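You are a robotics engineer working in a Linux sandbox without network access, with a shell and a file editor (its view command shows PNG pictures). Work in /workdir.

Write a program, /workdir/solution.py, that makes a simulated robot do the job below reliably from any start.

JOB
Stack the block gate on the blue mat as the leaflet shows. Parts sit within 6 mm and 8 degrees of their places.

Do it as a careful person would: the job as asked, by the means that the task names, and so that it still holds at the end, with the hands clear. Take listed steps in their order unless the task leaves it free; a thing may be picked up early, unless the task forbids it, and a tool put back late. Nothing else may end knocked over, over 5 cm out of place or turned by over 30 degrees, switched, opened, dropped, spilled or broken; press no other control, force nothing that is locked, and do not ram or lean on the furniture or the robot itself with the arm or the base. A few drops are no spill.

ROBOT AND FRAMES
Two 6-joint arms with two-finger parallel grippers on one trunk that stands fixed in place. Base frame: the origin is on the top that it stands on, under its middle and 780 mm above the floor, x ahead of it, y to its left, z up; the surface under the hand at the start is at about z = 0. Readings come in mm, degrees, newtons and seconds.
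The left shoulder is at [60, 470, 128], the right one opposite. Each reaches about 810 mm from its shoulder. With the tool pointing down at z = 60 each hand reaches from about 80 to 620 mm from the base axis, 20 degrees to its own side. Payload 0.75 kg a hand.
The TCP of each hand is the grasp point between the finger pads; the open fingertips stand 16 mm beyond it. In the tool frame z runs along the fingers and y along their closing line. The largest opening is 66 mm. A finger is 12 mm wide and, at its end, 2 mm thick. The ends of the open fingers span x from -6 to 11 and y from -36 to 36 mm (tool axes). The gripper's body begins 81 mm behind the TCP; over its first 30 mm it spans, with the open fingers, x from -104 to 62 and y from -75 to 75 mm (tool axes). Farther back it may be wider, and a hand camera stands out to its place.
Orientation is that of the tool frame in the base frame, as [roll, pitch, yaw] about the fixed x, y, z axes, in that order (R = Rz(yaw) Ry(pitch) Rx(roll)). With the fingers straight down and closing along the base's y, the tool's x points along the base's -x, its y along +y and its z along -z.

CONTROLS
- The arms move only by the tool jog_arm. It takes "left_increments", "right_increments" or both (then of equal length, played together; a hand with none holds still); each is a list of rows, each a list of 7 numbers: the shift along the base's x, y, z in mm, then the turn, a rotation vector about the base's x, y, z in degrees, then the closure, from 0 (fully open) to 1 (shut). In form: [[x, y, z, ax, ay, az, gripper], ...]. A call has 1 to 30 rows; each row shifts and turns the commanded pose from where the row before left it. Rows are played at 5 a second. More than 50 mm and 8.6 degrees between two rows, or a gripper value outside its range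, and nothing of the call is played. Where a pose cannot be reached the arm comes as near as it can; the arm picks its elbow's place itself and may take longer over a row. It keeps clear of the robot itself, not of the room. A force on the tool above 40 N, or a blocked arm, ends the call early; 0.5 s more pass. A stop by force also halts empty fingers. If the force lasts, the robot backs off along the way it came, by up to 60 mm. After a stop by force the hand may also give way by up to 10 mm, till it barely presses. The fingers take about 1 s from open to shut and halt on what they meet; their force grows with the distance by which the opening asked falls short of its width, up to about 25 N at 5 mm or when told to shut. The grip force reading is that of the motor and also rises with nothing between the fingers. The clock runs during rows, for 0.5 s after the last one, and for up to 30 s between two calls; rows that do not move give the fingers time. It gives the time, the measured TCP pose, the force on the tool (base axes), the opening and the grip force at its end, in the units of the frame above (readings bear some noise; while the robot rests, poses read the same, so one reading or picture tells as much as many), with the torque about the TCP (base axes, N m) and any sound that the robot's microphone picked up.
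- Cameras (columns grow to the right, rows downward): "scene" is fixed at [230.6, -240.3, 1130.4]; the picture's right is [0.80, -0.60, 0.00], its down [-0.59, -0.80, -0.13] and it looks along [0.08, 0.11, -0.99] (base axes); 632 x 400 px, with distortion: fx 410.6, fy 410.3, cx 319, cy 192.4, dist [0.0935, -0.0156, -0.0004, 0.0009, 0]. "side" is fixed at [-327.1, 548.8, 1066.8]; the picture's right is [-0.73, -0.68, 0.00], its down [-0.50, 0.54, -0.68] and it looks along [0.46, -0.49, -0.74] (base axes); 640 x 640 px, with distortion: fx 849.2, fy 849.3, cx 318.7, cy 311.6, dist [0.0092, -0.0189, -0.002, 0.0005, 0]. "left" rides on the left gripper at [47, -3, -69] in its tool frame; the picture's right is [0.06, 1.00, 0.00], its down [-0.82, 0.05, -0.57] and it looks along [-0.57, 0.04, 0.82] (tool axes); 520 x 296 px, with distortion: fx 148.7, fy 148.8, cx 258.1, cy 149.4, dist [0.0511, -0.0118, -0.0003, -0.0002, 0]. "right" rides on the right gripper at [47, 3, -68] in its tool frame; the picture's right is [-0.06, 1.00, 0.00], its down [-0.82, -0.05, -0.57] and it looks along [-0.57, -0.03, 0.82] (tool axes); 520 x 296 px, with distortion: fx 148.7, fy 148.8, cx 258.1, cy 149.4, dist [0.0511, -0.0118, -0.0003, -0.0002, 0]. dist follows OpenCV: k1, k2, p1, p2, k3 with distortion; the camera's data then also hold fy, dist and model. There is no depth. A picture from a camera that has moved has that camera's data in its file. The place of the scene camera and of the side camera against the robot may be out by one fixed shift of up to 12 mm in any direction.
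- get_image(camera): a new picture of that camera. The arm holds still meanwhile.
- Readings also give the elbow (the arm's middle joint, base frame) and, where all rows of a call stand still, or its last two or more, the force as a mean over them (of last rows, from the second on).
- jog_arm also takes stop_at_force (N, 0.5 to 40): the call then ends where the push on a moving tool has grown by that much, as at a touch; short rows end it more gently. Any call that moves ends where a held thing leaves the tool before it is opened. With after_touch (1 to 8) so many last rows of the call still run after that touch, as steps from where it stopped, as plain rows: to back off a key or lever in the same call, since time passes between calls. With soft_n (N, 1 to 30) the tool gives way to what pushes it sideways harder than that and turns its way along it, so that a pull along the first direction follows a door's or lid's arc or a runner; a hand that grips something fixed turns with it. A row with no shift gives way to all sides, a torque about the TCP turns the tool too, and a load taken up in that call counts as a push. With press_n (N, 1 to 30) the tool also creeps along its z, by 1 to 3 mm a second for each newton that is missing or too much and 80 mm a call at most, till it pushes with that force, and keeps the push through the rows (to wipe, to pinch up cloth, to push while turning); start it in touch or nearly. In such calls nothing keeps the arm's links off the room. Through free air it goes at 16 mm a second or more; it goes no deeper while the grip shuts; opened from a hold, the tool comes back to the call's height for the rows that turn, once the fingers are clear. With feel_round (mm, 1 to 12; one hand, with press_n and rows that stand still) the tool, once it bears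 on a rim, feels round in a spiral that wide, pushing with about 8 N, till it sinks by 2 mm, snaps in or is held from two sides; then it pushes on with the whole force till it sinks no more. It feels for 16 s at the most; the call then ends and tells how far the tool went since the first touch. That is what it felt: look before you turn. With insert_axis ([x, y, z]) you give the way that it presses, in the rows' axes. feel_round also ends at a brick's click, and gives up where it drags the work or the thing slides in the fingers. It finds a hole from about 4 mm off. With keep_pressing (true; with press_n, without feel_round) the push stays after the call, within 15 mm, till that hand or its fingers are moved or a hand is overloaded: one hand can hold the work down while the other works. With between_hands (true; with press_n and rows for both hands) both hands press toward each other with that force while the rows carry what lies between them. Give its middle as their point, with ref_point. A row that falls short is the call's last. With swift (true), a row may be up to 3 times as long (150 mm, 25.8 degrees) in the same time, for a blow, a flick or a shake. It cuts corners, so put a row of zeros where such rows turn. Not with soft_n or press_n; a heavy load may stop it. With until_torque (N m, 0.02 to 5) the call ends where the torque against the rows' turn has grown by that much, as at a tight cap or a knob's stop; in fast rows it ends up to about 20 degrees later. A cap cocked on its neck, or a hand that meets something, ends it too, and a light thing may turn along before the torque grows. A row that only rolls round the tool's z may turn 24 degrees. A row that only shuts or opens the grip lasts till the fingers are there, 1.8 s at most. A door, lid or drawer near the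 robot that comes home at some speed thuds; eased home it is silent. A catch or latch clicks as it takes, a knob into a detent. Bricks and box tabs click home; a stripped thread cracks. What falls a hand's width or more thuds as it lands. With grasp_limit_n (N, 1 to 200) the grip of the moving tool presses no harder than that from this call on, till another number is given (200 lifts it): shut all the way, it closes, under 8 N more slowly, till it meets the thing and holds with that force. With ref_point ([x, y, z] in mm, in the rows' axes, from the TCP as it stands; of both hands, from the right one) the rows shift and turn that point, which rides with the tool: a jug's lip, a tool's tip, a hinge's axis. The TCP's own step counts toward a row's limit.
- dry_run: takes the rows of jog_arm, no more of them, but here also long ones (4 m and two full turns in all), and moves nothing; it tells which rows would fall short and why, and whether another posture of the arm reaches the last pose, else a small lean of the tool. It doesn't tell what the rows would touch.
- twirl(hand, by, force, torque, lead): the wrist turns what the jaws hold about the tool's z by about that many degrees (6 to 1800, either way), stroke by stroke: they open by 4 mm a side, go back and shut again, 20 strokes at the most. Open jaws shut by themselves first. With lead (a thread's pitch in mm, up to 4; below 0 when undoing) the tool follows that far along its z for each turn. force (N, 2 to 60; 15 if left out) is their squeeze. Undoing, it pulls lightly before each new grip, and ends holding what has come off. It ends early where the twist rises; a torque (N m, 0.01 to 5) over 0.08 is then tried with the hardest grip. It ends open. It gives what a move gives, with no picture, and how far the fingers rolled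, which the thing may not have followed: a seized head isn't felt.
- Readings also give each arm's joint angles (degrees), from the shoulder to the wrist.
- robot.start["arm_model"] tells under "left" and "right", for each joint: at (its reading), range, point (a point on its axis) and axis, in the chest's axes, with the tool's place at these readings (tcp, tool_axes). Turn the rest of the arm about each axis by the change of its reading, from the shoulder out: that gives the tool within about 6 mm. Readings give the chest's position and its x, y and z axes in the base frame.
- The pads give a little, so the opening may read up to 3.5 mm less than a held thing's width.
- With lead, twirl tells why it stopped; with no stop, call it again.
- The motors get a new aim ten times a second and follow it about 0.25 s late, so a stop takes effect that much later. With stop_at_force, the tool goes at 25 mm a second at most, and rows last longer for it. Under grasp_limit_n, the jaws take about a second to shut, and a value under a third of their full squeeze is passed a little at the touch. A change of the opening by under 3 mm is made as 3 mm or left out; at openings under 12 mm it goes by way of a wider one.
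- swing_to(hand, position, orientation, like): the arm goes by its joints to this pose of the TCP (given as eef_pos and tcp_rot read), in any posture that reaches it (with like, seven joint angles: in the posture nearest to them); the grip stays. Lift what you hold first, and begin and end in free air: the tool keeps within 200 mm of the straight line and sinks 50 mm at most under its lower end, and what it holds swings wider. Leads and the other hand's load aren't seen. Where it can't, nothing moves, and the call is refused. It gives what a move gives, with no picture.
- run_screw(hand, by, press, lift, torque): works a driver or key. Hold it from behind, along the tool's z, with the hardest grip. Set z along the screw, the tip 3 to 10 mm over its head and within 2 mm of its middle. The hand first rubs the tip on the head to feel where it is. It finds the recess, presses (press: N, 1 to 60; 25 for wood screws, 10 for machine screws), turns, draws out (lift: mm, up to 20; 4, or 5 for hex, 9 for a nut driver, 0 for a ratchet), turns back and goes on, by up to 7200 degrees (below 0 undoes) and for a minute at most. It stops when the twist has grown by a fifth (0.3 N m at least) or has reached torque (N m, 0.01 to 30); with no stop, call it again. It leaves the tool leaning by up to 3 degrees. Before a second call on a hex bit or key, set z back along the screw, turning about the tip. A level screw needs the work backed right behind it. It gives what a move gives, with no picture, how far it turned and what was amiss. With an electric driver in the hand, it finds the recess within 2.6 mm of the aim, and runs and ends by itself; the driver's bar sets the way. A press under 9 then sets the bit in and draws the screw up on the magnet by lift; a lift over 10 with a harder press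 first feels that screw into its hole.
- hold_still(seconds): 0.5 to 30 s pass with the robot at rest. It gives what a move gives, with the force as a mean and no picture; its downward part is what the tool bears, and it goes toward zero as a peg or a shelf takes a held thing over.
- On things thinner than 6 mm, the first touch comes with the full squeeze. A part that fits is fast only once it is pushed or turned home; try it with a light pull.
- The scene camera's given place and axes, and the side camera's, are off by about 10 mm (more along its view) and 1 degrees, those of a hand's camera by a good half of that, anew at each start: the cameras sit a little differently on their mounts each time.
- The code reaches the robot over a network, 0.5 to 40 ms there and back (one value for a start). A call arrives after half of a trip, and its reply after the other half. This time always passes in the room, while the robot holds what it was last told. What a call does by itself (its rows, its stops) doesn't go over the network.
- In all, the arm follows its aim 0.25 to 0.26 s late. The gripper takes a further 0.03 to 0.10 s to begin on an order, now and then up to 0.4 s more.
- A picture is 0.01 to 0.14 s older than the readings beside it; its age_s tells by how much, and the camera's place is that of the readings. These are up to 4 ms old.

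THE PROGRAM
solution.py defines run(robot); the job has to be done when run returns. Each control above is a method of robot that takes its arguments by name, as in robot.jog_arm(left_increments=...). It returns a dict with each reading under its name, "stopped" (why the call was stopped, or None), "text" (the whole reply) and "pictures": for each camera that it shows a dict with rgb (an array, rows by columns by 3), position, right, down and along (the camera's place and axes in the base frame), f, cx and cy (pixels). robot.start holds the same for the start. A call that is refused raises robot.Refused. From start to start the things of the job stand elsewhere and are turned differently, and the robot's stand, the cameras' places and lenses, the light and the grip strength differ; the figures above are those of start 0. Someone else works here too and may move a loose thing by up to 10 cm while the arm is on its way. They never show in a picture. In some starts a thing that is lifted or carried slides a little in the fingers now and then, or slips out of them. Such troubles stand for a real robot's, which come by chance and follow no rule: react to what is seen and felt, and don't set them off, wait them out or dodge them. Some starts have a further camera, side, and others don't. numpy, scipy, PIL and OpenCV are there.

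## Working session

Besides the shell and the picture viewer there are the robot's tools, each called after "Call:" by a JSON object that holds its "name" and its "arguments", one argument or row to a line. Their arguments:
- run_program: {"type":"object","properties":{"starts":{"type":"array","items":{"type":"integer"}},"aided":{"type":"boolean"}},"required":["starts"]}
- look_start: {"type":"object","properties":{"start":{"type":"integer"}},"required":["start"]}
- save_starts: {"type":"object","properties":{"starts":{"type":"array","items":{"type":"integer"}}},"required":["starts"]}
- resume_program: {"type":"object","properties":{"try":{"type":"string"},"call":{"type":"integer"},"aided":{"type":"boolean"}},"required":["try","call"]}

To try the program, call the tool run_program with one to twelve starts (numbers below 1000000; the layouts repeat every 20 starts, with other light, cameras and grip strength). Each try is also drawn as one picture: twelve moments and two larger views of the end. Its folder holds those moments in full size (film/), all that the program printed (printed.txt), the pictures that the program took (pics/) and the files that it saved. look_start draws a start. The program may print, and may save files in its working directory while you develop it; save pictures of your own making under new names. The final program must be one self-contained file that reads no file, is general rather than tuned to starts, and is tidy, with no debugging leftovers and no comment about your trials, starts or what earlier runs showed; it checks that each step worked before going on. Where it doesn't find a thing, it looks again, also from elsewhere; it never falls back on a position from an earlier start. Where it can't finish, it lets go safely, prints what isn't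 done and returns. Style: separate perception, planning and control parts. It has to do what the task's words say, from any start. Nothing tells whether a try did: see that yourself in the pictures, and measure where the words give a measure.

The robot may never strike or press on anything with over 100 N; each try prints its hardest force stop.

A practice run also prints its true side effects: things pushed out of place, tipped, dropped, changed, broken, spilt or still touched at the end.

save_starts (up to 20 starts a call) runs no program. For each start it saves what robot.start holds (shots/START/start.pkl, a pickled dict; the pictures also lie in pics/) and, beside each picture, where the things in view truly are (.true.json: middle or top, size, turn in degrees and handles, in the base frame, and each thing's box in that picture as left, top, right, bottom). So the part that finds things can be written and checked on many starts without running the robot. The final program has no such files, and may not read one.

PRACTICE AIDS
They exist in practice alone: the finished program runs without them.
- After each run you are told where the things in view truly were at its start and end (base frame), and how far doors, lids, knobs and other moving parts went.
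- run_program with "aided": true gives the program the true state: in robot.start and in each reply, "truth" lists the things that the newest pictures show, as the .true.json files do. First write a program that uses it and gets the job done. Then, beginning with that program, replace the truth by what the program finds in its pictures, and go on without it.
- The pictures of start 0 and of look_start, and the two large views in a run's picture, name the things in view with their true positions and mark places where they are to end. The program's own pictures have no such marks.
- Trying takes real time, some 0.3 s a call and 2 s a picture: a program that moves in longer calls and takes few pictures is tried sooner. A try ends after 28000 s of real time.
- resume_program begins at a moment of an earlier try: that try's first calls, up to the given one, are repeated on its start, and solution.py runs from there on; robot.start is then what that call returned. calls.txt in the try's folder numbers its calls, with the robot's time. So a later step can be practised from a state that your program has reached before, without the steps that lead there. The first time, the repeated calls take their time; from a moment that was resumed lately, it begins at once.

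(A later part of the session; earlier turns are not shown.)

```bash
cd /workdir; cat src/0_base.py; cat src/1_perception.py | head -420
```

```text
"""Stack the block gate of the leaflet with two arms, guided by the hand cameras.

Perception fits box outlines to the hand pictures and keeps the blocks and the
arms' reading errors in one Kalman filter.  Planning picks the next block, the
grip and the route from that map.  Control drives the soft joints, and looks
again before and after every grasp and every release.

Lengths are in mm, angles in radians, and poses are 4 x 4 matrices.
"""
import contextlib
import itertools
from dataclasses import dataclass, replace

import cv2
import numpy as np
from scipy.linalg import block_diag
from scipy.optimize import least_squares
from scipy.spatial.transform import Rotation

DEG = np.pi / 180

# Half sizes of the shapes as they rest on the mat.
CUBE, UPRIGHT, LYING = (15, 15, 15), (15, 15, 30), (15, 30, 15)

# The leaflet's steps: colour, shape, height of the middle, places along the row.
LEAFLET = (
    ("green", CUBE, 15, (0,)),
    ("purple", CUBE, 15, (46, -46)),
    ("green", CUBE, 15, (78, -78)),
    ("blue", UPRIGHT, 60, (46, 0, -46)),
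    ("red", LYING, 105, (31, -31)),
    ("green", CUBE, 135, (0,)),
    ("purple", CUBE, 135, (46, -46)),
    ("green", CUBE, 165, (0,)),
)


# ================================================================== geometry

def rotation(vector):
    return cv2.Rodrigues(np.array(vector, float))[0]


def make_pose(position=(0, 0, 0), axes=np.eye(3)):
    pose = np.eye(4)
    pose[:3, :3], pose[:3, 3] = axes, position
    return pose


def level_pose(position, yaw):
    return make_pose(position, rotation((0, 0, yaw)))


def nearest_rotation(matrix):
    left, _, right = np.linalg.svd(np.array(matrix, float))
    return left @ right


def transform(pose, points):
    return points @ pose[:3, :3].T + pose[:3, 3]


def nudged(pose, twist):
    """The pose shifted by twist[:3] and turned about its origin by twist[3:]."""
    return make_pose(pose[:3, 3] + twist[:3], rotation(twist[3:]) @ pose[:3, :3])


def shifted(pose, shift):
    return make_pose(pose[:3, 3] + shift, pose[:3, :3])


def raised(pose, rise):
    return shifted(pose, (0, 0, rise))


def twist_between(start, end):
    turn = cv2.Rodrigues(end[:3, :3] @ start[:3, :3].T)[0].ravel()
    return np.concatenate([end[:3, 3] - start[:3, 3], turn])


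def yaw_of(pose):
    return np.arctan2(pose[1, 0], pose[0, 0])


def wrapped(angle, period=2 * np.pi):
    return (angle + period / 2) % period - period / 2


def length(vectors):
    return np.linalg.norm(vectors, axis=-1)


def lattice(*axes):
    return np.stack(np.meshgrid(*axes, indexing="ij"), -1).reshape(-1, len(axes))


class Chain:
    """Kinematics of one arm, with the errors that its readings may have."""

    MOVING = [0, 1, 3, 4, 5, 6]     # the entries of a joint reading that move
    ELBOW, ROLL = 2, 5
    # Spread of the errors: joint offsets, sag, the stand's place, the hand's
    # seat, and a rest that drifts with the posture.
    DRIFT = np.repeat([0.8, 0.25 * DEG], 3)
    SPREAD = np.concatenate([np.repeat([1.0 * DEG, 2.2 * DEG, 0.8 * DEG, 3.0], 3),
                             np.repeat([1.0, 0.5 * DEG], 3), DRIFT])

    def __init__(self, start, side):
        model = start["arm_model"][side]
        chest = make_pose(start["chest position"], nearest_rotation(start["chest axes"]).T)
        axes = np.array(model["axis"])[self.MOVING] @ chest[:3, :3].T
        self.axes = axes / length(axes)[:, None]
        self.points = transform(chest, np.array(model["point"])[self.MOVING])
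        self.zero = np.array(model["at"])[self.MOVING] * DEG
        self.tool = chest @ make_pose(model["tcp"], nearest_rotation(model["tool_axes"]).T)
        self.limits = np.array(model["range"])[self.MOVING].T * DEG + [[4 * DEG], [-4 * DEG]]
        self.limits[0, self.ELBOW] = 28 * DEG
        self.shoulder = self.points[1]
        self.errors = np.zeros(len(self.SPREAD))

    def nominal(self, joints):
        """The tool pose that these joint readings stand for, and its Jacobian."""
        moved, axes, points = np.eye(4), [], []
        for axis, point, angle in zip(self.axes, self.points, joints - self.zero):
            axes.append(moved[:3, :3] @ axis)
            points.append(transform(moved, point))
            turn = rotation(axis * angle)
            moved = moved @ make_pose(point - turn @ point, turn)
        tool = moved @ self.tool
        return tool, np.vstack([np.cross(axes, tool[:3, 3] - points).T, np.transpose(axes)])

    def sensitivity(self, joints):
        """The nominal pose, and the twist that each error adds to it."""
        tool, jacobian = self.nominal(joints)
        sag = (jacobian * jacobian[2] / 400)[:, [1, 2, 4]]
        seat = np.kron(np.eye(2), tool[:3, :3])
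        return tool, np.hstack([jacobian, sag, np.eye(6, 3), seat, np.eye(6)])

    def actual(self, joints):
        tool, sensitivity = self.sensitivity(joints)
        return nudged(tool, sensitivity @ self.errors)

    def solve(self, goal, joints):
        """Joint readings near the given ones that bring the hand to the goal, or nearest."""
        weight = np.repeat([1.0, 60.0], 3)
        joints = np.clip(joints, *self.limits)
        for _ in range(25):
            tool, sensitivity = self.sensitivity(joints)
            miss = weight * twist_between(nudged(tool, sensitivity @ self.errors), goal)
            jacobian = sensitivity[:, :6] * weight[:, None]
            step = np.linalg.lstsq(jacobian, miss, rcond=1e-4)[0]
            free = np.clip(joints + 1e-3 * step, *self.limits) == joints + 1e-3 * step
            if not free.all():
                step = np.linalg.lstsq(jacobian * free, miss, rcond=1e-4)[0]
            size = np.abs(step).max()
            joints = np.clip(joints + step / max(1, size / 0.4), *self.limits)
            if size < 1e-4:
                break
        return joints

    def bearing(self, point):
        return np.arctan2(*(point[:2] - self.shoulder[:2])[::-1])

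    def posture(self, goal):
        """Joint readings for a goal, with the elbow up and the wrist least rolled."""
        waist = self.bearing(goal[:3, 3])
        roll = wrapped(waist - np.arctan2(-goal[0, 1], goal[1, 1]))
        sense = np.sign(self.axes[0, 2])    # the two arms count their turns opposite ways
        return self.solve(goal, np.array([sense * waist, 20 * DEG, 90 * DEG, 0, 70 * DEG, sense * roll]))


# ================================================================ perception

GAMMA = 2.2                         # edges are located in linear light
CHAMFER = 0.7                       # of the blocks' edges

# Red and orange share a tint; their hue tells them apart afterwards.
SHAPES = {"green": (CUBE,), "purple": (CUBE,), "blue": (UPRIGHT, LYING),
          "warm": (LYING, CUBE, UPRIGHT)}
REDDEST_ORANGE = 0.115


def ramp(value, width):
    return np.clip(value / width + 0.5, 0, 1)


def tint_maps(rgb):
    """For every pixel, how much it looks like each kind of block, and like the mat."""
    smooth = cv2.GaussianBlur(rgb, (0, 0), 0.5)
    bright = smooth.max(-1)
    red, green, blue = np.moveaxis(smooth / (bright[..., None] + 10), -1, 0)
    mat = (ramp(green - red - 0.1, 0.05) * ramp(blue - green - 0.08, 0.05)
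           * ramp(bright - 55, 10) * ramp(0.5 - blue + green, 0.05))
    # Navy faces mirror the mat, yet stay bluer than it; mirroring red, they turn dusky.
    mat_blue = np.median((blue - green)[mat > 0.5]) if (mat > 0.5).sum() > 2000 else 0.36
    dusky = ramp(blue - red - 0.15, 0.1) * ramp(65 - bright, 20)
    navy = (ramp(blue - green - np.clip(1.5 * (green - red), 0, mat_blue - 0.02) - 0.14, 0.1)
            * np.maximum(ramp(0.24 - red + green, 0.1), 0.6 * dusky) * ramp(bright - 18, 10))
    glare = ramp(0.1 - np.abs(red - green), 0.05) * ramp(blue - green, 0.06) * ramp(bright - 55, 16)
    return {
        "green": ramp(green - blue - 0.04, 0.2) * ramp(green - red - 0.25, 0.2),
        "purple": (ramp(red - green - 0.22, 0.2) * ramp(blue - green - 0.14, 0.12)
                   * ramp(0.44 - red + blue, 0.12)),
        "warm": ramp(red - blue - 0.38, 0.12) * ramp(red - green - 0.33, 0.12),
        "blue": np.maximum(navy, 0.8 * glare) * ramp(180 - bright, 40),
        "mat": mat,
    }


def sample(image, pixels):
    """The image's values at pixel positions of any shape; zero outside of it."""
    shape = pixels.shape[:-1] + image.shape[2:]
    if not pixels.size:
        return np.zeros(shape, np.float32)
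    rows = pixels.reshape(len(pixels), -1, 2).astype(np.float32)
    return cv2.remap(image, rows, None, cv2.INTER_LINEAR).reshape(shape)


def hue_of(rgb, pixels):
    """Zero for pure red and one for yellow, whatever the glare."""
    red, green, blue = np.median(sample(rgb, pixels), 0)
    return (green - blue) / max(red - blue, 1)


def outward_normals(pixels, ahead, middles):
    tangents = (ahead - pixels) / np.maximum(length(ahead - pixels), 1e-9)[..., None]
    normals = tangents[..., ::-1] * (1, -1)
    return normals * np.where(((pixels - middles) * normals).sum(-1) < 0, -1, 1)[..., None]


class Lens:
    def __init__(self, picture):
        self.focal = np.array([picture["f"], picture.get("fy", picture["f"])], float)
        self.centre = np.array([picture["cx"], picture["cy"]], float)
        self.distortion = np.array(picture.get("dist", np.zeros(5)), float)

    def project(self, camera, points):
        """Pixels of the points; those behind the camera land far outside the picture."""
        local = (points - camera[:3, 3]) @ camera[:3, :3]
        depth = np.maximum(local[..., 2], 0.1)
        x, y = local[..., 0] / depth, local[..., 1] / depth
        r2 = np.minimum(x * x + y * y, 4.5)
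        k1, k2, p1, p2, k3 = self.distortion
        radial = 1 + r2 * (k1 + r2 * (k2 + r2 * k3))
        return self.centre + self.focal * np.stack(
            [x * radial + 2 * p1 * x * y + p2 * (r2 + 2 * x * x),
             y * radial + 2 * p2 * x * y + p1 * (r2 + 2 * y * y)], -1)

    def point_at_height(self, camera, pixel, height):
        """Where the pixel's ray comes down to that height; None for a shallow ray."""
        flat = ((np.array(pixel, float) - self.centre) / self.focal).reshape(1, 1, 2)
        ray = camera[:3, :3] @ np.append(cv2.undistortPoints(flat, np.eye(3), self.distortion), 1)
        if ray[2] > -0.55 * length(ray) or camera[2, 3] < height + 40:
            return None
        return camera[:3, 3] + ray * (height - camera[2, 3]) / ray[2]

    def cube_size(self, camera, points):
        """How many pixels a cube's edge spans at these points."""
        return 30 * self.focal[0] / np.maximum((points - camera[:3, 3]) @ camera[:3, 2], 1)


def camera_pose(picture):
    axes = nearest_rotation([picture[key] for key in ("right", "down", "along")]).T
    return make_pose(picture["position"], axes)


def finger_edges(opening, near_backs, far_backs):
    """Points in the tool frame along each finger's rim, at these distances from its tip."""
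    near = [(8.5 + 0.18 * back, opening / 2 + 0.5 * back, 16 - back) for back in near_backs]
    far = [(-1.8 - 0.36 * back, opening / 2 + 0.1 * back, 16 - back) for back in far_backs]
    rim = np.array(near[::-1] + far)
    return np.array([rim, rim * (1, -1, 1)])


def find_mount(pictures, given, opening):
    """The camera's pose in the tool frame, from where the grey fingers appear; or None."""
    lens = Lens(pictures[0])
    images = [picture["rgb"].astype(np.float32) for picture in pictures]
    colourful = np.clip(np.ptp(images, axis=3).max(0), 35, 90)
    corners = finger_edges(opening, (0, 26), (0, 45))
    shares = np.linspace(0.1, 0.9, 9)[:, None, None, None]
    steps = np.diff(corners, axis=1)
    points = corners[:, :3] + shares * steps
    pixels = lens.project(given, points)
    normals = outward_normals(pixels, lens.project(given, points + 0.01 * steps),
                              pixels.mean(axis=(0, 2), keepdims=True)).reshape(-1, 2)
    points = points.reshape(-1, 3)

    shifts = lattice(*[np.arange(-35, 36, 2.5)] * 3)
    pixels = lens.project(given, points - shifts[:, None])
    contrast = sample(colourful, pixels + 3 * normals) - sample(colourful, pixels - 3 * normals)
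    twist = np.append(shifts[contrast.sum(1).argmax()], np.zeros(3))
    spread = np.repeat([8, 0.5 * DEG], 3)
    for reach in (6, 4, 2):
        pixels = lens.project(nudged(given, twist), points)
        offsets = np.arange(-reach - 1, reach + 1.1, 0.25)
        lines = pixels[:, None] + offsets[:, None] * normals[:, None]
        if reach > 2:
            profile = sample(colourful, lines)
            rise = profile[:, 8:] - profile[:, :-8]
        else:
            profiles = np.array([sample(image, lines) for image in images])
            rise = length(profiles[:, :, 8:] - profiles[:, :, :-8]).mean(0)
        found = rise.max(1) > 15
        edges = pixels + offsets[4:-4][rise.argmax(1), None] * normals

        def misfit(trial):
            across = ((lens.project(nudged(given, trial), points) - edges) * normals).sum(1)
            return np.append(across * found, trial / spread)

        twist = least_squares(misfit, twist, x_scale=spread, loss="soft_l1").x
    on_edge = found & (np.abs(misfit(twist)[:-6]) < 1)
    return nudged(given, twist) if on_edge.mean() > 0.8 else None


class View:
    """One hand picture, with the state of the arm when it was taken."""

    def __init__(self, picture, arm, joints, opening):
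        self.arm, self.joints, self.lens = arm, joints, Lens(picture)
        self.rgb = picture["rgb"].astype(np.float32)
        self.light = self.rgb ** GAMMA
        self.tints = tint_maps(self.rgb)
        fingers = np.zeros(self.rgb.shape[:2], np.uint8)
        for rim in finger_edges(opening, range(0, 50, 7), range(0, 80, 7)):
            rim = self.lens.project(arm.mount, rim)
            aside = np.sign(rim[0, 0] - self.lens.centre[0]) * np.array([1000, 0])
            shape = np.vstack([rim, rim[-1] + (0, 300), rim[-1] + aside + (0, 300), rim[0] + aside])
            cv2.fillPoly(fingers, [shape.round().astype(np.int32)], 1)
        self.whole = np.zeros(fingers.shape, np.float32)
        self.whole[3:-12, 3:-3] = 1
        self.unmasked = self.whole * (1 - cv2.dilate(fingers, np.ones((7, 7), np.uint8)))


@dataclass(eq=False)
class Block:
    tint: str
    half: tuple
    pose: np.ndarray            # in the base frame, or in the tool frame while it is held
    holder: object = None
    hue: float = 0.0
    hue_weight: float = 0.0
    in_sight: bool = False      # confirmed by the newest picture
    doubts: int = 0             # pictures in a row that failed to show it

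    @property
    def colour(self):
        if self.tint != "warm":
            return self.tint
        return "red" if self.half == LYING and self.hue < REDDEST_ORANGE else "other"

    @property
    def middle(self):
        return self.pose[:3, 3]

    @property
    def top(self):
        return round(self.pose[2, 3] + self.half[2])

    @property
    def foot(self):
        return round(self.pose[2, 3] - self.half[2])

    def covers(self, point, margin):
        local = (point - self.middle) @ self.pose[:3, :3]
        return (np.abs(local[:2]) < np.add(self.half[:2], margin)).all()

    def overlaps(self, other):
        grid = lattice(*[np.linspace(-1, 1, 5)] * 2, (0,))
        inner = transform(self.pose, grid * np.subtract(self.half, 3))
        return (self.foot < other.top and other.foot < self.top
                and any(other.covers(point, 0) for point in inner))

    def carries(self, other):
        return other.foot == self.top and self.covers(other.middle, max(other.half[:2]) - 4)


def floor_under(point, blocks):
    return max([0] + [block.top for block in blocks if block.covers(point, 8)])


def unit_box_edges():
    """Sample points on a box's edges, the edges' directions, and their two faces."""
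    points, directions, faces = [], [], []
    for axis, first, second in itertools.product(range(3), (-1, 1), (-1, 1)):
        along, one, two = np.roll(np.eye(3), -axis, 0)
        for share in np.linspace(-0.8, 0.8, 10):
            points.append(share * along + first * one + second * two)
            directions.append(along)
            faces.append([first * one, second * two])
    return np.array(points), np.array(directions), np.array(faces)


class Outline:
    """Sample points on those edges of some boxes that face a camera."""

    POINTS, DIRECTIONS, FACES = unit_box_edges()

    def __init__(self, lens, camera, poses, halves):
        poses, halves = np.array(poses), np.array(halves, float)
        axes, middles = poses[:, :3, :3].transpose(0, 2, 1), poses[:, None, :3, 3]
        local = self.POINTS * halves[:, None]
        to_eye = (camera[:3, 3] - middles) @ poses[:, :3, :3] - local
        facing = np.einsum("bsk,sfk->bsf", to_eye, self.FACES) / length(to_eye)[..., None]
        rim = (facing > 0).sum(-1) == 1
        cut = np.where(rim[..., None], np.abs(facing) > np.abs(facing[..., ::-1]), 0.5)
        points = (local - CHAMFER * np.einsum("bsf,sfk->bsk", cut, self.FACES)) @ axes + middles
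        pixels = lens.project(camera, points)
        ahead = lens.project(camera, points + 0.01 * (self.DIRECTIONS * halves[:, None]) @ axes)
        size = lens.cube_size(camera, middles)
        crease = (facing * size[..., None] > 3).all(-1)
        keep = (rim | crease) & (200 * length(ahead - pixels) > 4) & (size < 200)
        centres = lens.project(camera, middles)
        self.eye, self.poses, self.halves = camera[:3, 3], poses, halves
        self.owner = np.nonzero(keep)[0]
        self.points, self.pixels, self.rim = points[keep], pixels[keep], rim[keep]
        # Beside a face that shows as a sliver, its two edges are easily mixed up.
        self.sliver = (rim & (np.abs(facing.max(-1) * size - 2.2) < 1.3))[keep]
        self.normals = outward_normals(pixels, ahead, centres)[keep]
        self.centres = centres[self.owner, 0]
        self.inset = np.clip(0.07 * size[self.owner], 1.6, 3.5) * self.normals

    def crossings(self, points):
        """For each point and box: does its sight line cross the box, and before the point?"""
        axes = self.poses[:, :3, :3]
        origin = (self.eye - self.poses[:, None, :3, 3]) @ axes
        rays = (points - self.eye) @ axes + 1e-9
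        grown = self.halves[:, None] + 1.0
        one, two = (-grown - origin) / rays, (grown - origin) / rays
        entry, leave = np.minimum(one, two).max(-1).T, np.maximum(one, two).min(-1).T
        crosses = (entry < leave) & (leave > 0)
        crosses[np.arange(len(self.owner)), self.owner] = False
        return crosses, crosses & (entry < 1)

    def agreement(self, tint, chosen, shifts=np.zeros((1, 2))):
        """For each shift, how well the chosen points have the tint inside and not outside."""
        pixels = self.pixels[chosen] + shifts[:, None]
        core = sample(tint, pixels + 0.4 * (self.centres - self.pixels)[chosen])
        # The bright mat bleeds into dark faces, so the tint ends a little inside the rim.
        inside = sample(tint, pixels - self.inset[chosen] - 0.8 * self.normals[chosen])
        outside = sample(tint, pixels + self.inset[chosen] - 0.3 * self.normals[chosen])
        return inside * (1 - outside) * (0.5 + 0.5 * core)


@dataclass
class Verdict:
    """How well a picture bears out a block; all from 0 to 1."""
    share: float = 0            # of the rim, in view
    fill: float = 0             # of the inside, in the block's tint
    match: float = 0            # of the rim, where that tint ends
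    snug: float = 0             # of the rim, right on an edge of the picture
    other: float = 0            # of the inside, plainly showing something else

    @property
    def merit(self):
        return (self.fill + self.match + self.snug) / 3


def is_plain(eye, point):
    """Is a block at this point near and steep enough below the camera to be judged?"""
    distance = length(point - eye)
    return distance < 335 and eye[2] - point[2] > 0.55 * distance


class Sighting(Outline):
    """How the blocks of the map ought to look in a view, given a correction of the map."""

    def __init__(self, scene, view, correction):
        arm, self.view, self.blocks = view.arm, view, list(scene.blocks)
        self.columns = scene.columns(arm)
        tool, self.sensitivity = arm.chain.sensitivity(view.joints)
        self.hand = nudged(tool, self.sensitivity @ (arm.chain.errors + correction[self.columns]))
        self.camera = self.hand @ arm.mount
        self.size, self.first = len(correction), len(correction) - 6 * len(self.blocks)
        poses = [nudged(block.pose, twist) for block, twist
                 in zip(self.blocks, correction[self.first:].reshape(-1, 6))]
        poses = [self.hand @ pose if block.holder else pose
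                 for block, pose in zip(self.blocks, poses)]
        super().__init__(view.lens, self.camera, poses, [block.half for block in self.blocks])
        tints = np.array([block.tint for block in self.blocks])
        self.tint = tints[self.owner]
        self.held = np.array([bool(block.holder) for block in self.blocks])[self.owner]
        self.visible, crosses = self._sight_lines(self.points)
        self.stark = self.rim & ~(crosses & (self.tint[:, None] == tints)).any(1)
        self.cores = 0.65 * self.points + 0.35 * self.poses[self.owner, :3, 3]
        self.exposed = self.rim & self._sight_lines(self.cores)[0]

    def _sight_lines(self, points):
        """Which of these points the picture can show, and which boxes lie on their lines."""
        pixels = self.view.lens.project(self.camera, points)
        crosses, hides = self.crossings(points)
        in_picture = np.where(self.held, sample(self.view.whole, pixels),
                              sample(self.view.unmasked, pixels)) > 0.99
        return in_picture & ~hides.any(1) & (length(points - self.eye) < 420), crosses

    def jacobian(self, chosen, directions):
        """How far the chosen points move along these picture directions, by state."""
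        points, owner, held = self.points[chosen], self.owner[chosen], self.held[chosen]
        moved = self.view.lens.project(self.camera, points[:, None] + 0.01 * np.eye(3))
        slope = ((moved - self.pixels[chosen, None]) * directions[..., None, :]).sum(-1) / 0.01
        by_hand = np.hstack([slope, np.cross(points - self.hand[:3, 3], slope)])
        by_block = np.hstack([slope, np.cross(points - self.poses[owner, :3, 3], slope)])
        by_block[held] = by_block[held] @ np.kron(np.eye(2), self.hand[:3, :3])
        rows = np.zeros((len(points), self.size))
        rows[:, self.columns] = -(by_hand * ~held[:, None]) @ self.sensitivity
        np.put_along_axis(rows, self.first + 6 * owner[:, None] + np.arange(6), by_block, 1)
        return rows

    def tint_at(self, chosen, pixels):
        values = np.zeros(pixels.shape[:-1], np.float32)
        for name in SHAPES:
            own = self.tint[chosen] == name
            if own.any():
                values[own] = sample(self.view.tints[name], pixels[own])
        return values

    def find_edges(self, chosen, reach, any_outside=False):
        """Offsets from the chosen points to the picture's edges, and which were found."""
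        offsets = np.arange(-np.ceil(reach.max()) - 2.5, np.ceil(reach.max()) + 2.6, 0.5)
        normals = self.normals[chosen, None]
        line = self.pixels[chosen, None] + offsets[:, None] * normals
        tangents = normals[..., ::-1] * (1, -1)
        colours = sum(sample(self.view.light, line + side * tangents) for side in (-0.7, 0, 0.7)) / 3
        colours /= GAMMA * (colours.mean(1, keepdims=True) + 20 ** GAMMA) ** (1 - 1 / GAMMA)
        tint = self.tint_at(chosen, line)
        change = length(colours[:, 5:-3] - colours[:, 3:-5])
        inside, outside = tint[:, 1:-9], tint[:, 9:-1]
        before, at, after = change[:, :-2], change[:, 1:-1], change[:, 2:]
        fitting = np.where(self.stark[chosen, None], 1.1 - outside, outside)
        score = at * inside * np.maximum(fitting, 0.35 * any_outside)
        score *= (at >= before) & (at > after) & (np.abs(offsets[5:-5]) <= reach[:, None])
        best = np.arange(len(score)), score.argmax(1)
        bend = np.minimum(before[best] - 2 * at[best] + after[best], -1e-6)
        fine = np.clip(0.25 * (before[best] - after[best]) / bend, -0.25, 0.25)
        return offsets[5:-5][best[1]] + fine, score[best] > 4

    def verdict(self, block):
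        own = self.owner == self.blocks.index(block)
        inner = own & self.exposed
        outer = inner & self.visible & self.stark
        if outer.sum() < 6:
            return Verdict()
        cores = self.view.lens.project(self.camera, self.cores[inner])
        shown = {name: sample(tint, cores) for name, tint in self.view.tints.items()}
        # Glare can make any face look like a blue one.
        others = [shown[name] for name in shown if name not in (block.tint, "blue")]
        return Verdict(share=outer.sum() / (own & self.rim).sum(), fill=shown[block.tint].mean(),
                       match=self.agreement(self.view.tints[block.tint], outer).mean(),
                       snug=self.find_edges(outer, np.ones(outer.sum()), any_outside=True)[1].mean(),
                       other=np.max(others, 0).mean())

    def border(self, block):
        """The share of its rim with a dark line along it, as the mat's flat marks have."""
        own = (self.owner == self.blocks.index(block)) & self.rim & self.visible
        line = self.pixels[own, None] + np.arange(-4.5, 3.1, 0.5)[:, None] * self.normals[own, None]
        bright = sample(self.view.light, line).sum(-1)
        dark = bright.min(1) < 0.7 * np.minimum(bright[:, 0], bright[:, -1])
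        return dark.sum() / max(len(dark), 1)

    def is_plain(self, block):
        return is_plain(self.eye, self.poses[self.blocks.index(block), :3, 3])


class Scene:
    """The map of the blocks and the arms' errors, kept as one Kalman filter."""

    FOUND = np.array([12, 12, 0, 0, 0, 12 * DEG])
    UNSETTLED = np.array([3, 3, 0, 0, 0, 4 * DEG])
    GRIPPED = np.array([2, 1, 2, 1 * DEG, 3 * DEG, 1 * DEG])
    SLIDING = np.array([2.5, 0.1, 2.5, 0.3 * DEG, 3 * DEG, 0.3 * DEG])

    def __init__(self, arms):
        self.arms, self.blocks = arms, []
        self.covariance = np.diag(np.tile(Chain.SPREAD, len(arms)) ** 2)
        self.last_hand = {}
        self.open_mat = []          # per wide view: where it saw bare mat
        self.lost = []              # the space that each missing block may take up
        self.clues = []             # rated guesses that were too weak for the map

    def columns(self, thing):
        size = len(Chain.SPREAD)
        if thing in self.arms:
            return size * self.arms.index(thing) + np.arange(size)
        return size * len(self.arms) + 6 * self.blocks.index(thing) + np.arange(6)

    def add(self, block, spread):
        self.blocks.append(block)
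        self.covariance = block_diag(self.covariance, np.diag(spread ** 2))

    def remove(self, block):
        columns = self.columns(block)
```

```bash
cd /workdir; cat src/1_perception.py | tail -n +421
```

```text
        self.covariance = np.delete(np.delete(self.covariance, columns, 0), columns, 1)
        self.blocks.remove(block)

    def loosen(self, columns, spread):
        self.covariance[columns, columns] += spread ** 2

    def resting(self, *but):
        return [block for block in self.blocks if not block.holder and block not in but]

    def obstacles(self):
        return self.resting() + self.lost

    def held_by(self, arm):
        return next((block for block in self.blocks if block.holder is arm), None)

    def is_loaded(self, block):
        return any(block.carries(other) for other in self.resting(block))

    def note_grasp(self, arm, block, pose_in_hand, half):
        self.remove(block)
        block.pose, block.half, block.holder = pose_in_hand, half, arm
        self.add(block, self.GRIPPED)

    def note_release(self, block, pose):
        self.remove(block)
        block.pose, block.holder = pose, None
        self.add(block, self.UNSETTLED)

    def note_loss(self, block):
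        pose = block.holder.pose() @ block.pose if block.holder else block.pose
        self.lost.append(Block(block.tint, (40, 40, max(block.half)), make_pose(pose[:3, 3])))
        self.remove(block)

    def doubt(self, block):
        """Note that a block was not found where it should be; in the end it counts as gone."""
        block.doubts += 1
        if block.doubts > 2 and block in self.blocks:
            self.note_loss(block)

    def take_in(self, view):
        """Correct the map by a picture: refine what it shows, drop what is gone, add what is new."""
        self._let_drift(view)
        if self.blocks:
            self._update(view)
        self._discover(view)
        if self.blocks:
            self._confirm(Sighting(self, view, np.zeros(len(self.covariance))))
        if not self.held_by(view.arm):
            mat = (view.tints["mat"] * view.unmasked > 0.5).astype(np.uint8)
            self.open_mat.append((view.arm, view.joints, view.lens, cv2.erode(mat, None)))

    def unproven(self, points):
        """Which of these points no picture has shown to be empty air over the mat."""
        unproven = np.ones(len(points), bool)
        for arm, joints, lens, mat in self.open_mat[::-1]:
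            if not unproven.any():
                break
            camera = arm.chain.actual(joints) @ arm.mount
            if length(camera[:2, 3] - points[0, :2]) < 300:
                unproven[unproven] = sample(mat, lens.project(camera, points[unproven])) == 0
        return unproven

    def _let_drift(self, view):
        arm = view.arm
        hand = arm.chain.nominal(view.joints)[0]
        way = twist_between(self.last_hand.get(arm, hand), hand)
        self.last_hand[arm] = hand
        kept = np.exp(-(length(way[:3]) + 100 * length(way[3:]) + 2) / 200)
        columns = self.columns(arm)[-6:]
        arm.chain.errors[-6:] *= kept
        self.covariance[columns] *= kept
        self.covariance[:, columns] *= kept
        self.loosen(columns, Chain.DRIFT * np.sqrt(1 - kept ** 2))
        block = self.held_by(arm)
        if block:
            self.loosen(self.columns(block), self.SLIDING * (1 if block.in_sight else 3))

    def _posterior(self, information, evidence):
        gain = np.eye(len(information)) + self.covariance @ information
        return np.linalg.solve(gain, self.covariance @ evidence)

    def _first_guess(self, view, blocks):
        """A rough correction, from the picture shift that fits the outlines best."""
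        size = len(self.covariance)
        sighting = Sighting(self, view, np.zeros(size))
        usable = sighting.visible & sighting.stark & np.isin(
            sighting.owner, [self.blocks.index(block) for block in blocks])
        information, evidence = np.zeros((size, size)), np.zeros(size)
        for group in (usable & sighting.held, usable & ~sighting.held):
            if group.sum() < 12:
                continue
            rows = np.array([sighting.jacobian(group, axis) for axis in np.eye(2)]).mean(1)
            spread = np.sqrt(((rows @ self.covariance) * rows).sum(1)) + 0.5
            shifts = lattice(*[np.arange(-reach, reach + 1.0) for reach
                               in np.minimum(np.ceil(3.5 * spread), 35)])
            score = -0.5 * length(shifts / spread) ** 2
            for name in SHAPES:
                own = group & (sighting.tint == name)
                if own.any():
                    score += 3 * sighting.agreement(view.tints[name], own, shifts).sum(1)
            information += rows.T @ rows / 1.5 ** 2
            evidence += rows.T @ shifts[score.argmax()] / 1.5 ** 2
        return self._posterior(information, evidence)

    def _fit(self, view, blocks, close=False):
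        """The correction that lays these blocks' outlines on the picture's edges."""
        correction = np.zeros(len(self.covariance)) if close else self._first_guess(view, blocks)
        information = np.zeros_like(self.covariance)
        owners = [self.blocks.index(block) for block in blocks]
        for widest in (3, 2, 2, 1.5) if close else (8, 6, 4, 3, 2, 1.5):
            sighting = Sighting(self, view, correction)
            chosen = sighting.visible & ~sighting.sliver & np.isin(sighting.owner, owners)
            if widest > 2:
                chosen &= sighting.stark
            if not chosen.any():
                continue
            rows = sighting.jacobian(chosen, sighting.normals[chosen])
            spread = np.sqrt(np.abs(((rows @ self.covariance) * rows).sum(1)))
            reach = np.minimum(3 * spread + 1.5, widest)
            offsets, found = sighting.find_edges(chosen, reach)
            wanted = offsets + rows @ correction
            for _ in range(3):
                weights = found / (1 + ((wanted - rows @ correction) / (0.35 * reach)) ** 2)
                information = rows.T @ (rows * weights[:, None])
                correction = self._posterior(information, rows.T @ (weights * wanted))
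        return correction, information

    def _commit(self, correction, information):
        for arm in self.arms:
            arm.chain.errors += correction[self.columns(arm)]
        for block in self.blocks:
            block.pose = nudged(block.pose, correction[self.columns(block)])
        covariance = self._posterior(information, np.eye(len(information)))
        self.covariance = (covariance + covariance.T) / 2

    def _update(self, view):
        """Fit the blocks that look as expected together, then each of the others alone."""
        sighting = Sighting(self, view, self._fit(view, self.blocks)[0])
        verdicts = {block: sighting.verdict(block) for block in self.resting()}
        doubted = [block for block, verdict in verdicts.items() if verdict.share > 0.15 and (
            verdict.merit < 0.6 or verdict.merit < 0.82 and not self.is_loaded(block))]
        trusted = [block for block in self.blocks if block not in doubted]
        if trusted:
            self._commit(*self._fit(view, trusted))
        for block in sorted(doubted, key=lambda block: -block.top):
            if verdicts[block].share > 0.35 and sighting.is_plain(block) and not self.is_loaded(block):
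                self._review(view, block)

    def _review(self, view, block):
        """Follow a doubted block if it was shifted, and drop it if it is gone or another shape."""
        sighting = Sighting(self, view, np.zeros(len(self.covariance)))
        verdict, kept = sighting.verdict(block), self.covariance
        for spread, gain in ((0 * self.FOUND, -0.05), (self.FOUND, 0.1)):
            self.covariance = kept.copy()
            self.loosen(self.columns(block), spread)
            correction, information = self._fit(view, [block])
            refit = Sighting(self, view, correction).verdict(block)
            if refit.share > 0.35 and refit.merit > max(0.82, verdict.merit + gain):
                self._commit(correction, information)
                return
        self.covariance = kept
        if verdict.share <= 0.35:
            return
        if verdict.merit > 0.45 and self._try_rival(sighting, block, max(0.77, verdict.merit + 0.1)):
            return
        if verdict.merit <= 0.45 and verdict.other > 0.35:
            self.note_loss(block)
        elif verdict.merit <= 0.45 or verdict.snug < 0.4:
            self.doubt(block)

    def _try_rival(self, sighting, block, least_merit):
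        """Replace the block if another shape or place explains its pixels that well; tell if so."""
        view, kept = sighting.view, (list(self.blocks), self.covariance)
        self.remove(block)
        seed = view.lens.project(sighting.camera, block.middle)
        if self._admit(view, sighting.camera, block.tint, seed, least_merit):
            return True
        self.blocks, self.covariance = kept
        return False

    def _confirm(self, sighting):
        for block in self.blocks:
            verdict = sighting.verdict(block)
            block.in_sight = verdict.share > 0.25 and verdict.merit > 0.55 and verdict.snug > 0.5
            if block.in_sight:
                block.doubts = 0
            if block.tint == "warm" and verdict.share > 0.6 and verdict.merit > 0.75 and not block.holder:
                top = transform(block.pose, lattice((-0.5, 0, 0.5), (-0.5, 0, 0.5), (1,)) * block.half)
                hue = hue_of(sighting.view.rgb, sighting.view.lens.project(sighting.camera, top))
                block.hue_weight += 1
                block.hue += (hue - block.hue) / block.hue_weight

    def _discover(self, view):
        """Add a block for each patch of colour that one explains and the map does not."""
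        for name in SHAPES:
            tried = np.zeros(view.whole.shape, np.uint8)
            for _ in range(14):
                camera = view.arm.chain.actual(view.joints) @ view.arm.mount
                seed = find_seed(view.lens, camera, self._unexplained(view, camera, name), tried)
                if seed is None:
                    break
                self._admit(view, camera, name, seed, 0.77)

    def _unexplained(self, view, camera, name):
        """The tint map without the fingers and the known blocks."""
        known = np.zeros(view.whole.shape, np.uint8)
        for block in self.blocks:
            pose = view.arm.chain.actual(view.joints) @ block.pose if block.holder else block.pose
            corners = transform(pose, lattice((-1, 1), (-1, 1), (-1, 1)) * block.half)
            in_front = view.lens.cube_size(camera, corners).max() < 400
            if block.tint == name and in_front:
                hull = cv2.convexHull(view.lens.project(camera, corners).round().astype(np.int32))
                cv2.fillConvexPoly(known, hull, 1)
        return view.tints[name] * view.unmasked * (1 - cv2.dilate(known, None))

    def _guesses(self, view, camera, name, seed):
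        """The few blocks that fit the seed best, on the mat or on other blocks."""
        tint, others, rated = self._unexplained(view, camera, name), self.resting(), []
        hue = hue_of(view.rgb, seed + lattice((-2, 0, 2), (-2, 0, 2)))
        shapes = (LYING, UPRIGHT) if name == "warm" and hue < REDDEST_ORANGE else SHAPES[name]
        for half, floor in itertools.product(shapes, {0, *(block.top for block in others)}):
            start = view.lens.point_at_height(camera, seed, floor + half[2])
            if start is None or floor and not any(
                    block.top == floor and block.covers(start, 25) for block in others):
                continue
            score, pose = match_box(view.lens, camera, tint, half, start)
            if score > 0.45 and floor_under(pose[:3, 3], others) == floor:
                rated.append((score, Block(name, half, pose, hue=hue)))
        return [block for _, block in sorted(rated, key=lambda pair: -pair[0])[:3]]

    def _admit(self, view, camera, name, seed, least_merit):
        """Add the block that the picture bears out best at the seed, if any; tell if so."""
        trials = [self._try_out(view, block) for block in self._guesses(view, camera, name, seed)]
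        trials = [(verdict, *rest) for verdict, *rest in trials
                  if verdict.share > 0.4 and verdict.fill > 0.85 and verdict.merit > 0.6]
        if not trials:
            return False
        verdict, border, block, fit = max(trials, key=lambda trial: trial[0].merit)
        if border > 0.8:
            return False
        fitted = replace(block, pose=nudged(block.pose, fit[0][-6:]))
        whole = verdict.share > (0.82 if name == "blue" or block.colour == "red" else 0.6)
        if verdict.merit < least_merit or not whole or any(map(fitted.overlaps, self.resting())):
            self.clues.append((verdict.merit, fitted))
            return False
        self.add(block, self.FOUND)
        self._commit(*fit)
        return True

    def _try_out(self, view, block):
        """The verdict on a guessed block, its border, the block and its fit."""
        self.add(block, self.FOUND)
        fit = self._fit(view, [block], close=True)
        sighting = Sighting(self, view, fit[0])
        self.remove(block)
        return sighting.verdict(block), sighting.border(block), block, fit


def find_seed(lens, camera, fresh, tried):
    """The middle of the thickest untried patch that is thick enough for a block."""
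    thickness = cv2.distanceTransform((fresh > 0.5).astype(np.uint8), cv2.DIST_L2, 5)
    while True:
        _, radius, _, pixel = cv2.minMaxLoc(thickness * (1 - tried))
        if radius < 4:
            return None
        cv2.circle(tried, pixel, int(1.6 * radius), 1, -1)
        point = lens.point_at_height(camera, pixel, 15)
        if point is not None and is_plain(camera[:3, 3], point):
            if radius > 0.36 * lens.cube_size(camera, point):
                return pixel


def match_box(lens, camera, tint, half, middle):
    """Search the place and yaw near the middle at which a resting box fits the tint best."""
    period = np.pi if half == LYING else np.pi / 2
    yaws = np.arange(0, period, 11.25 * DEG)
    for reach in (0.7, 0.2):
        poses = [level_pose(middle, yaw) for yaw in yaws]
        outline = Outline(lens, camera, poses, [half] * len(poses))
        if not outline.rim.any():
            return 0, poses[0]
        shifts = lattice(*[np.linspace(-reach, reach, 15) * lens.cube_size(camera, middle)] * 2)
        members = outline.owner[outline.rim, None] == np.arange(len(poses))
        scores = outline.agreement(tint, outline.rim, shifts) @ members / np.maximum(members.sum(0), 1)
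        shift, turn = np.unravel_index(scores.argmax(), scores.shape)
        middle = lens.point_at_height(camera, lens.project(camera, middle) + shifts[shift], middle[2])
        if middle is None:
            return 0, poses[0]
        pose = level_pose(middle, yaws[turn])
        yaws = yaws[turn] + np.linspace(-10, 10, 5) * DEG
    return scores.max(), pose
```

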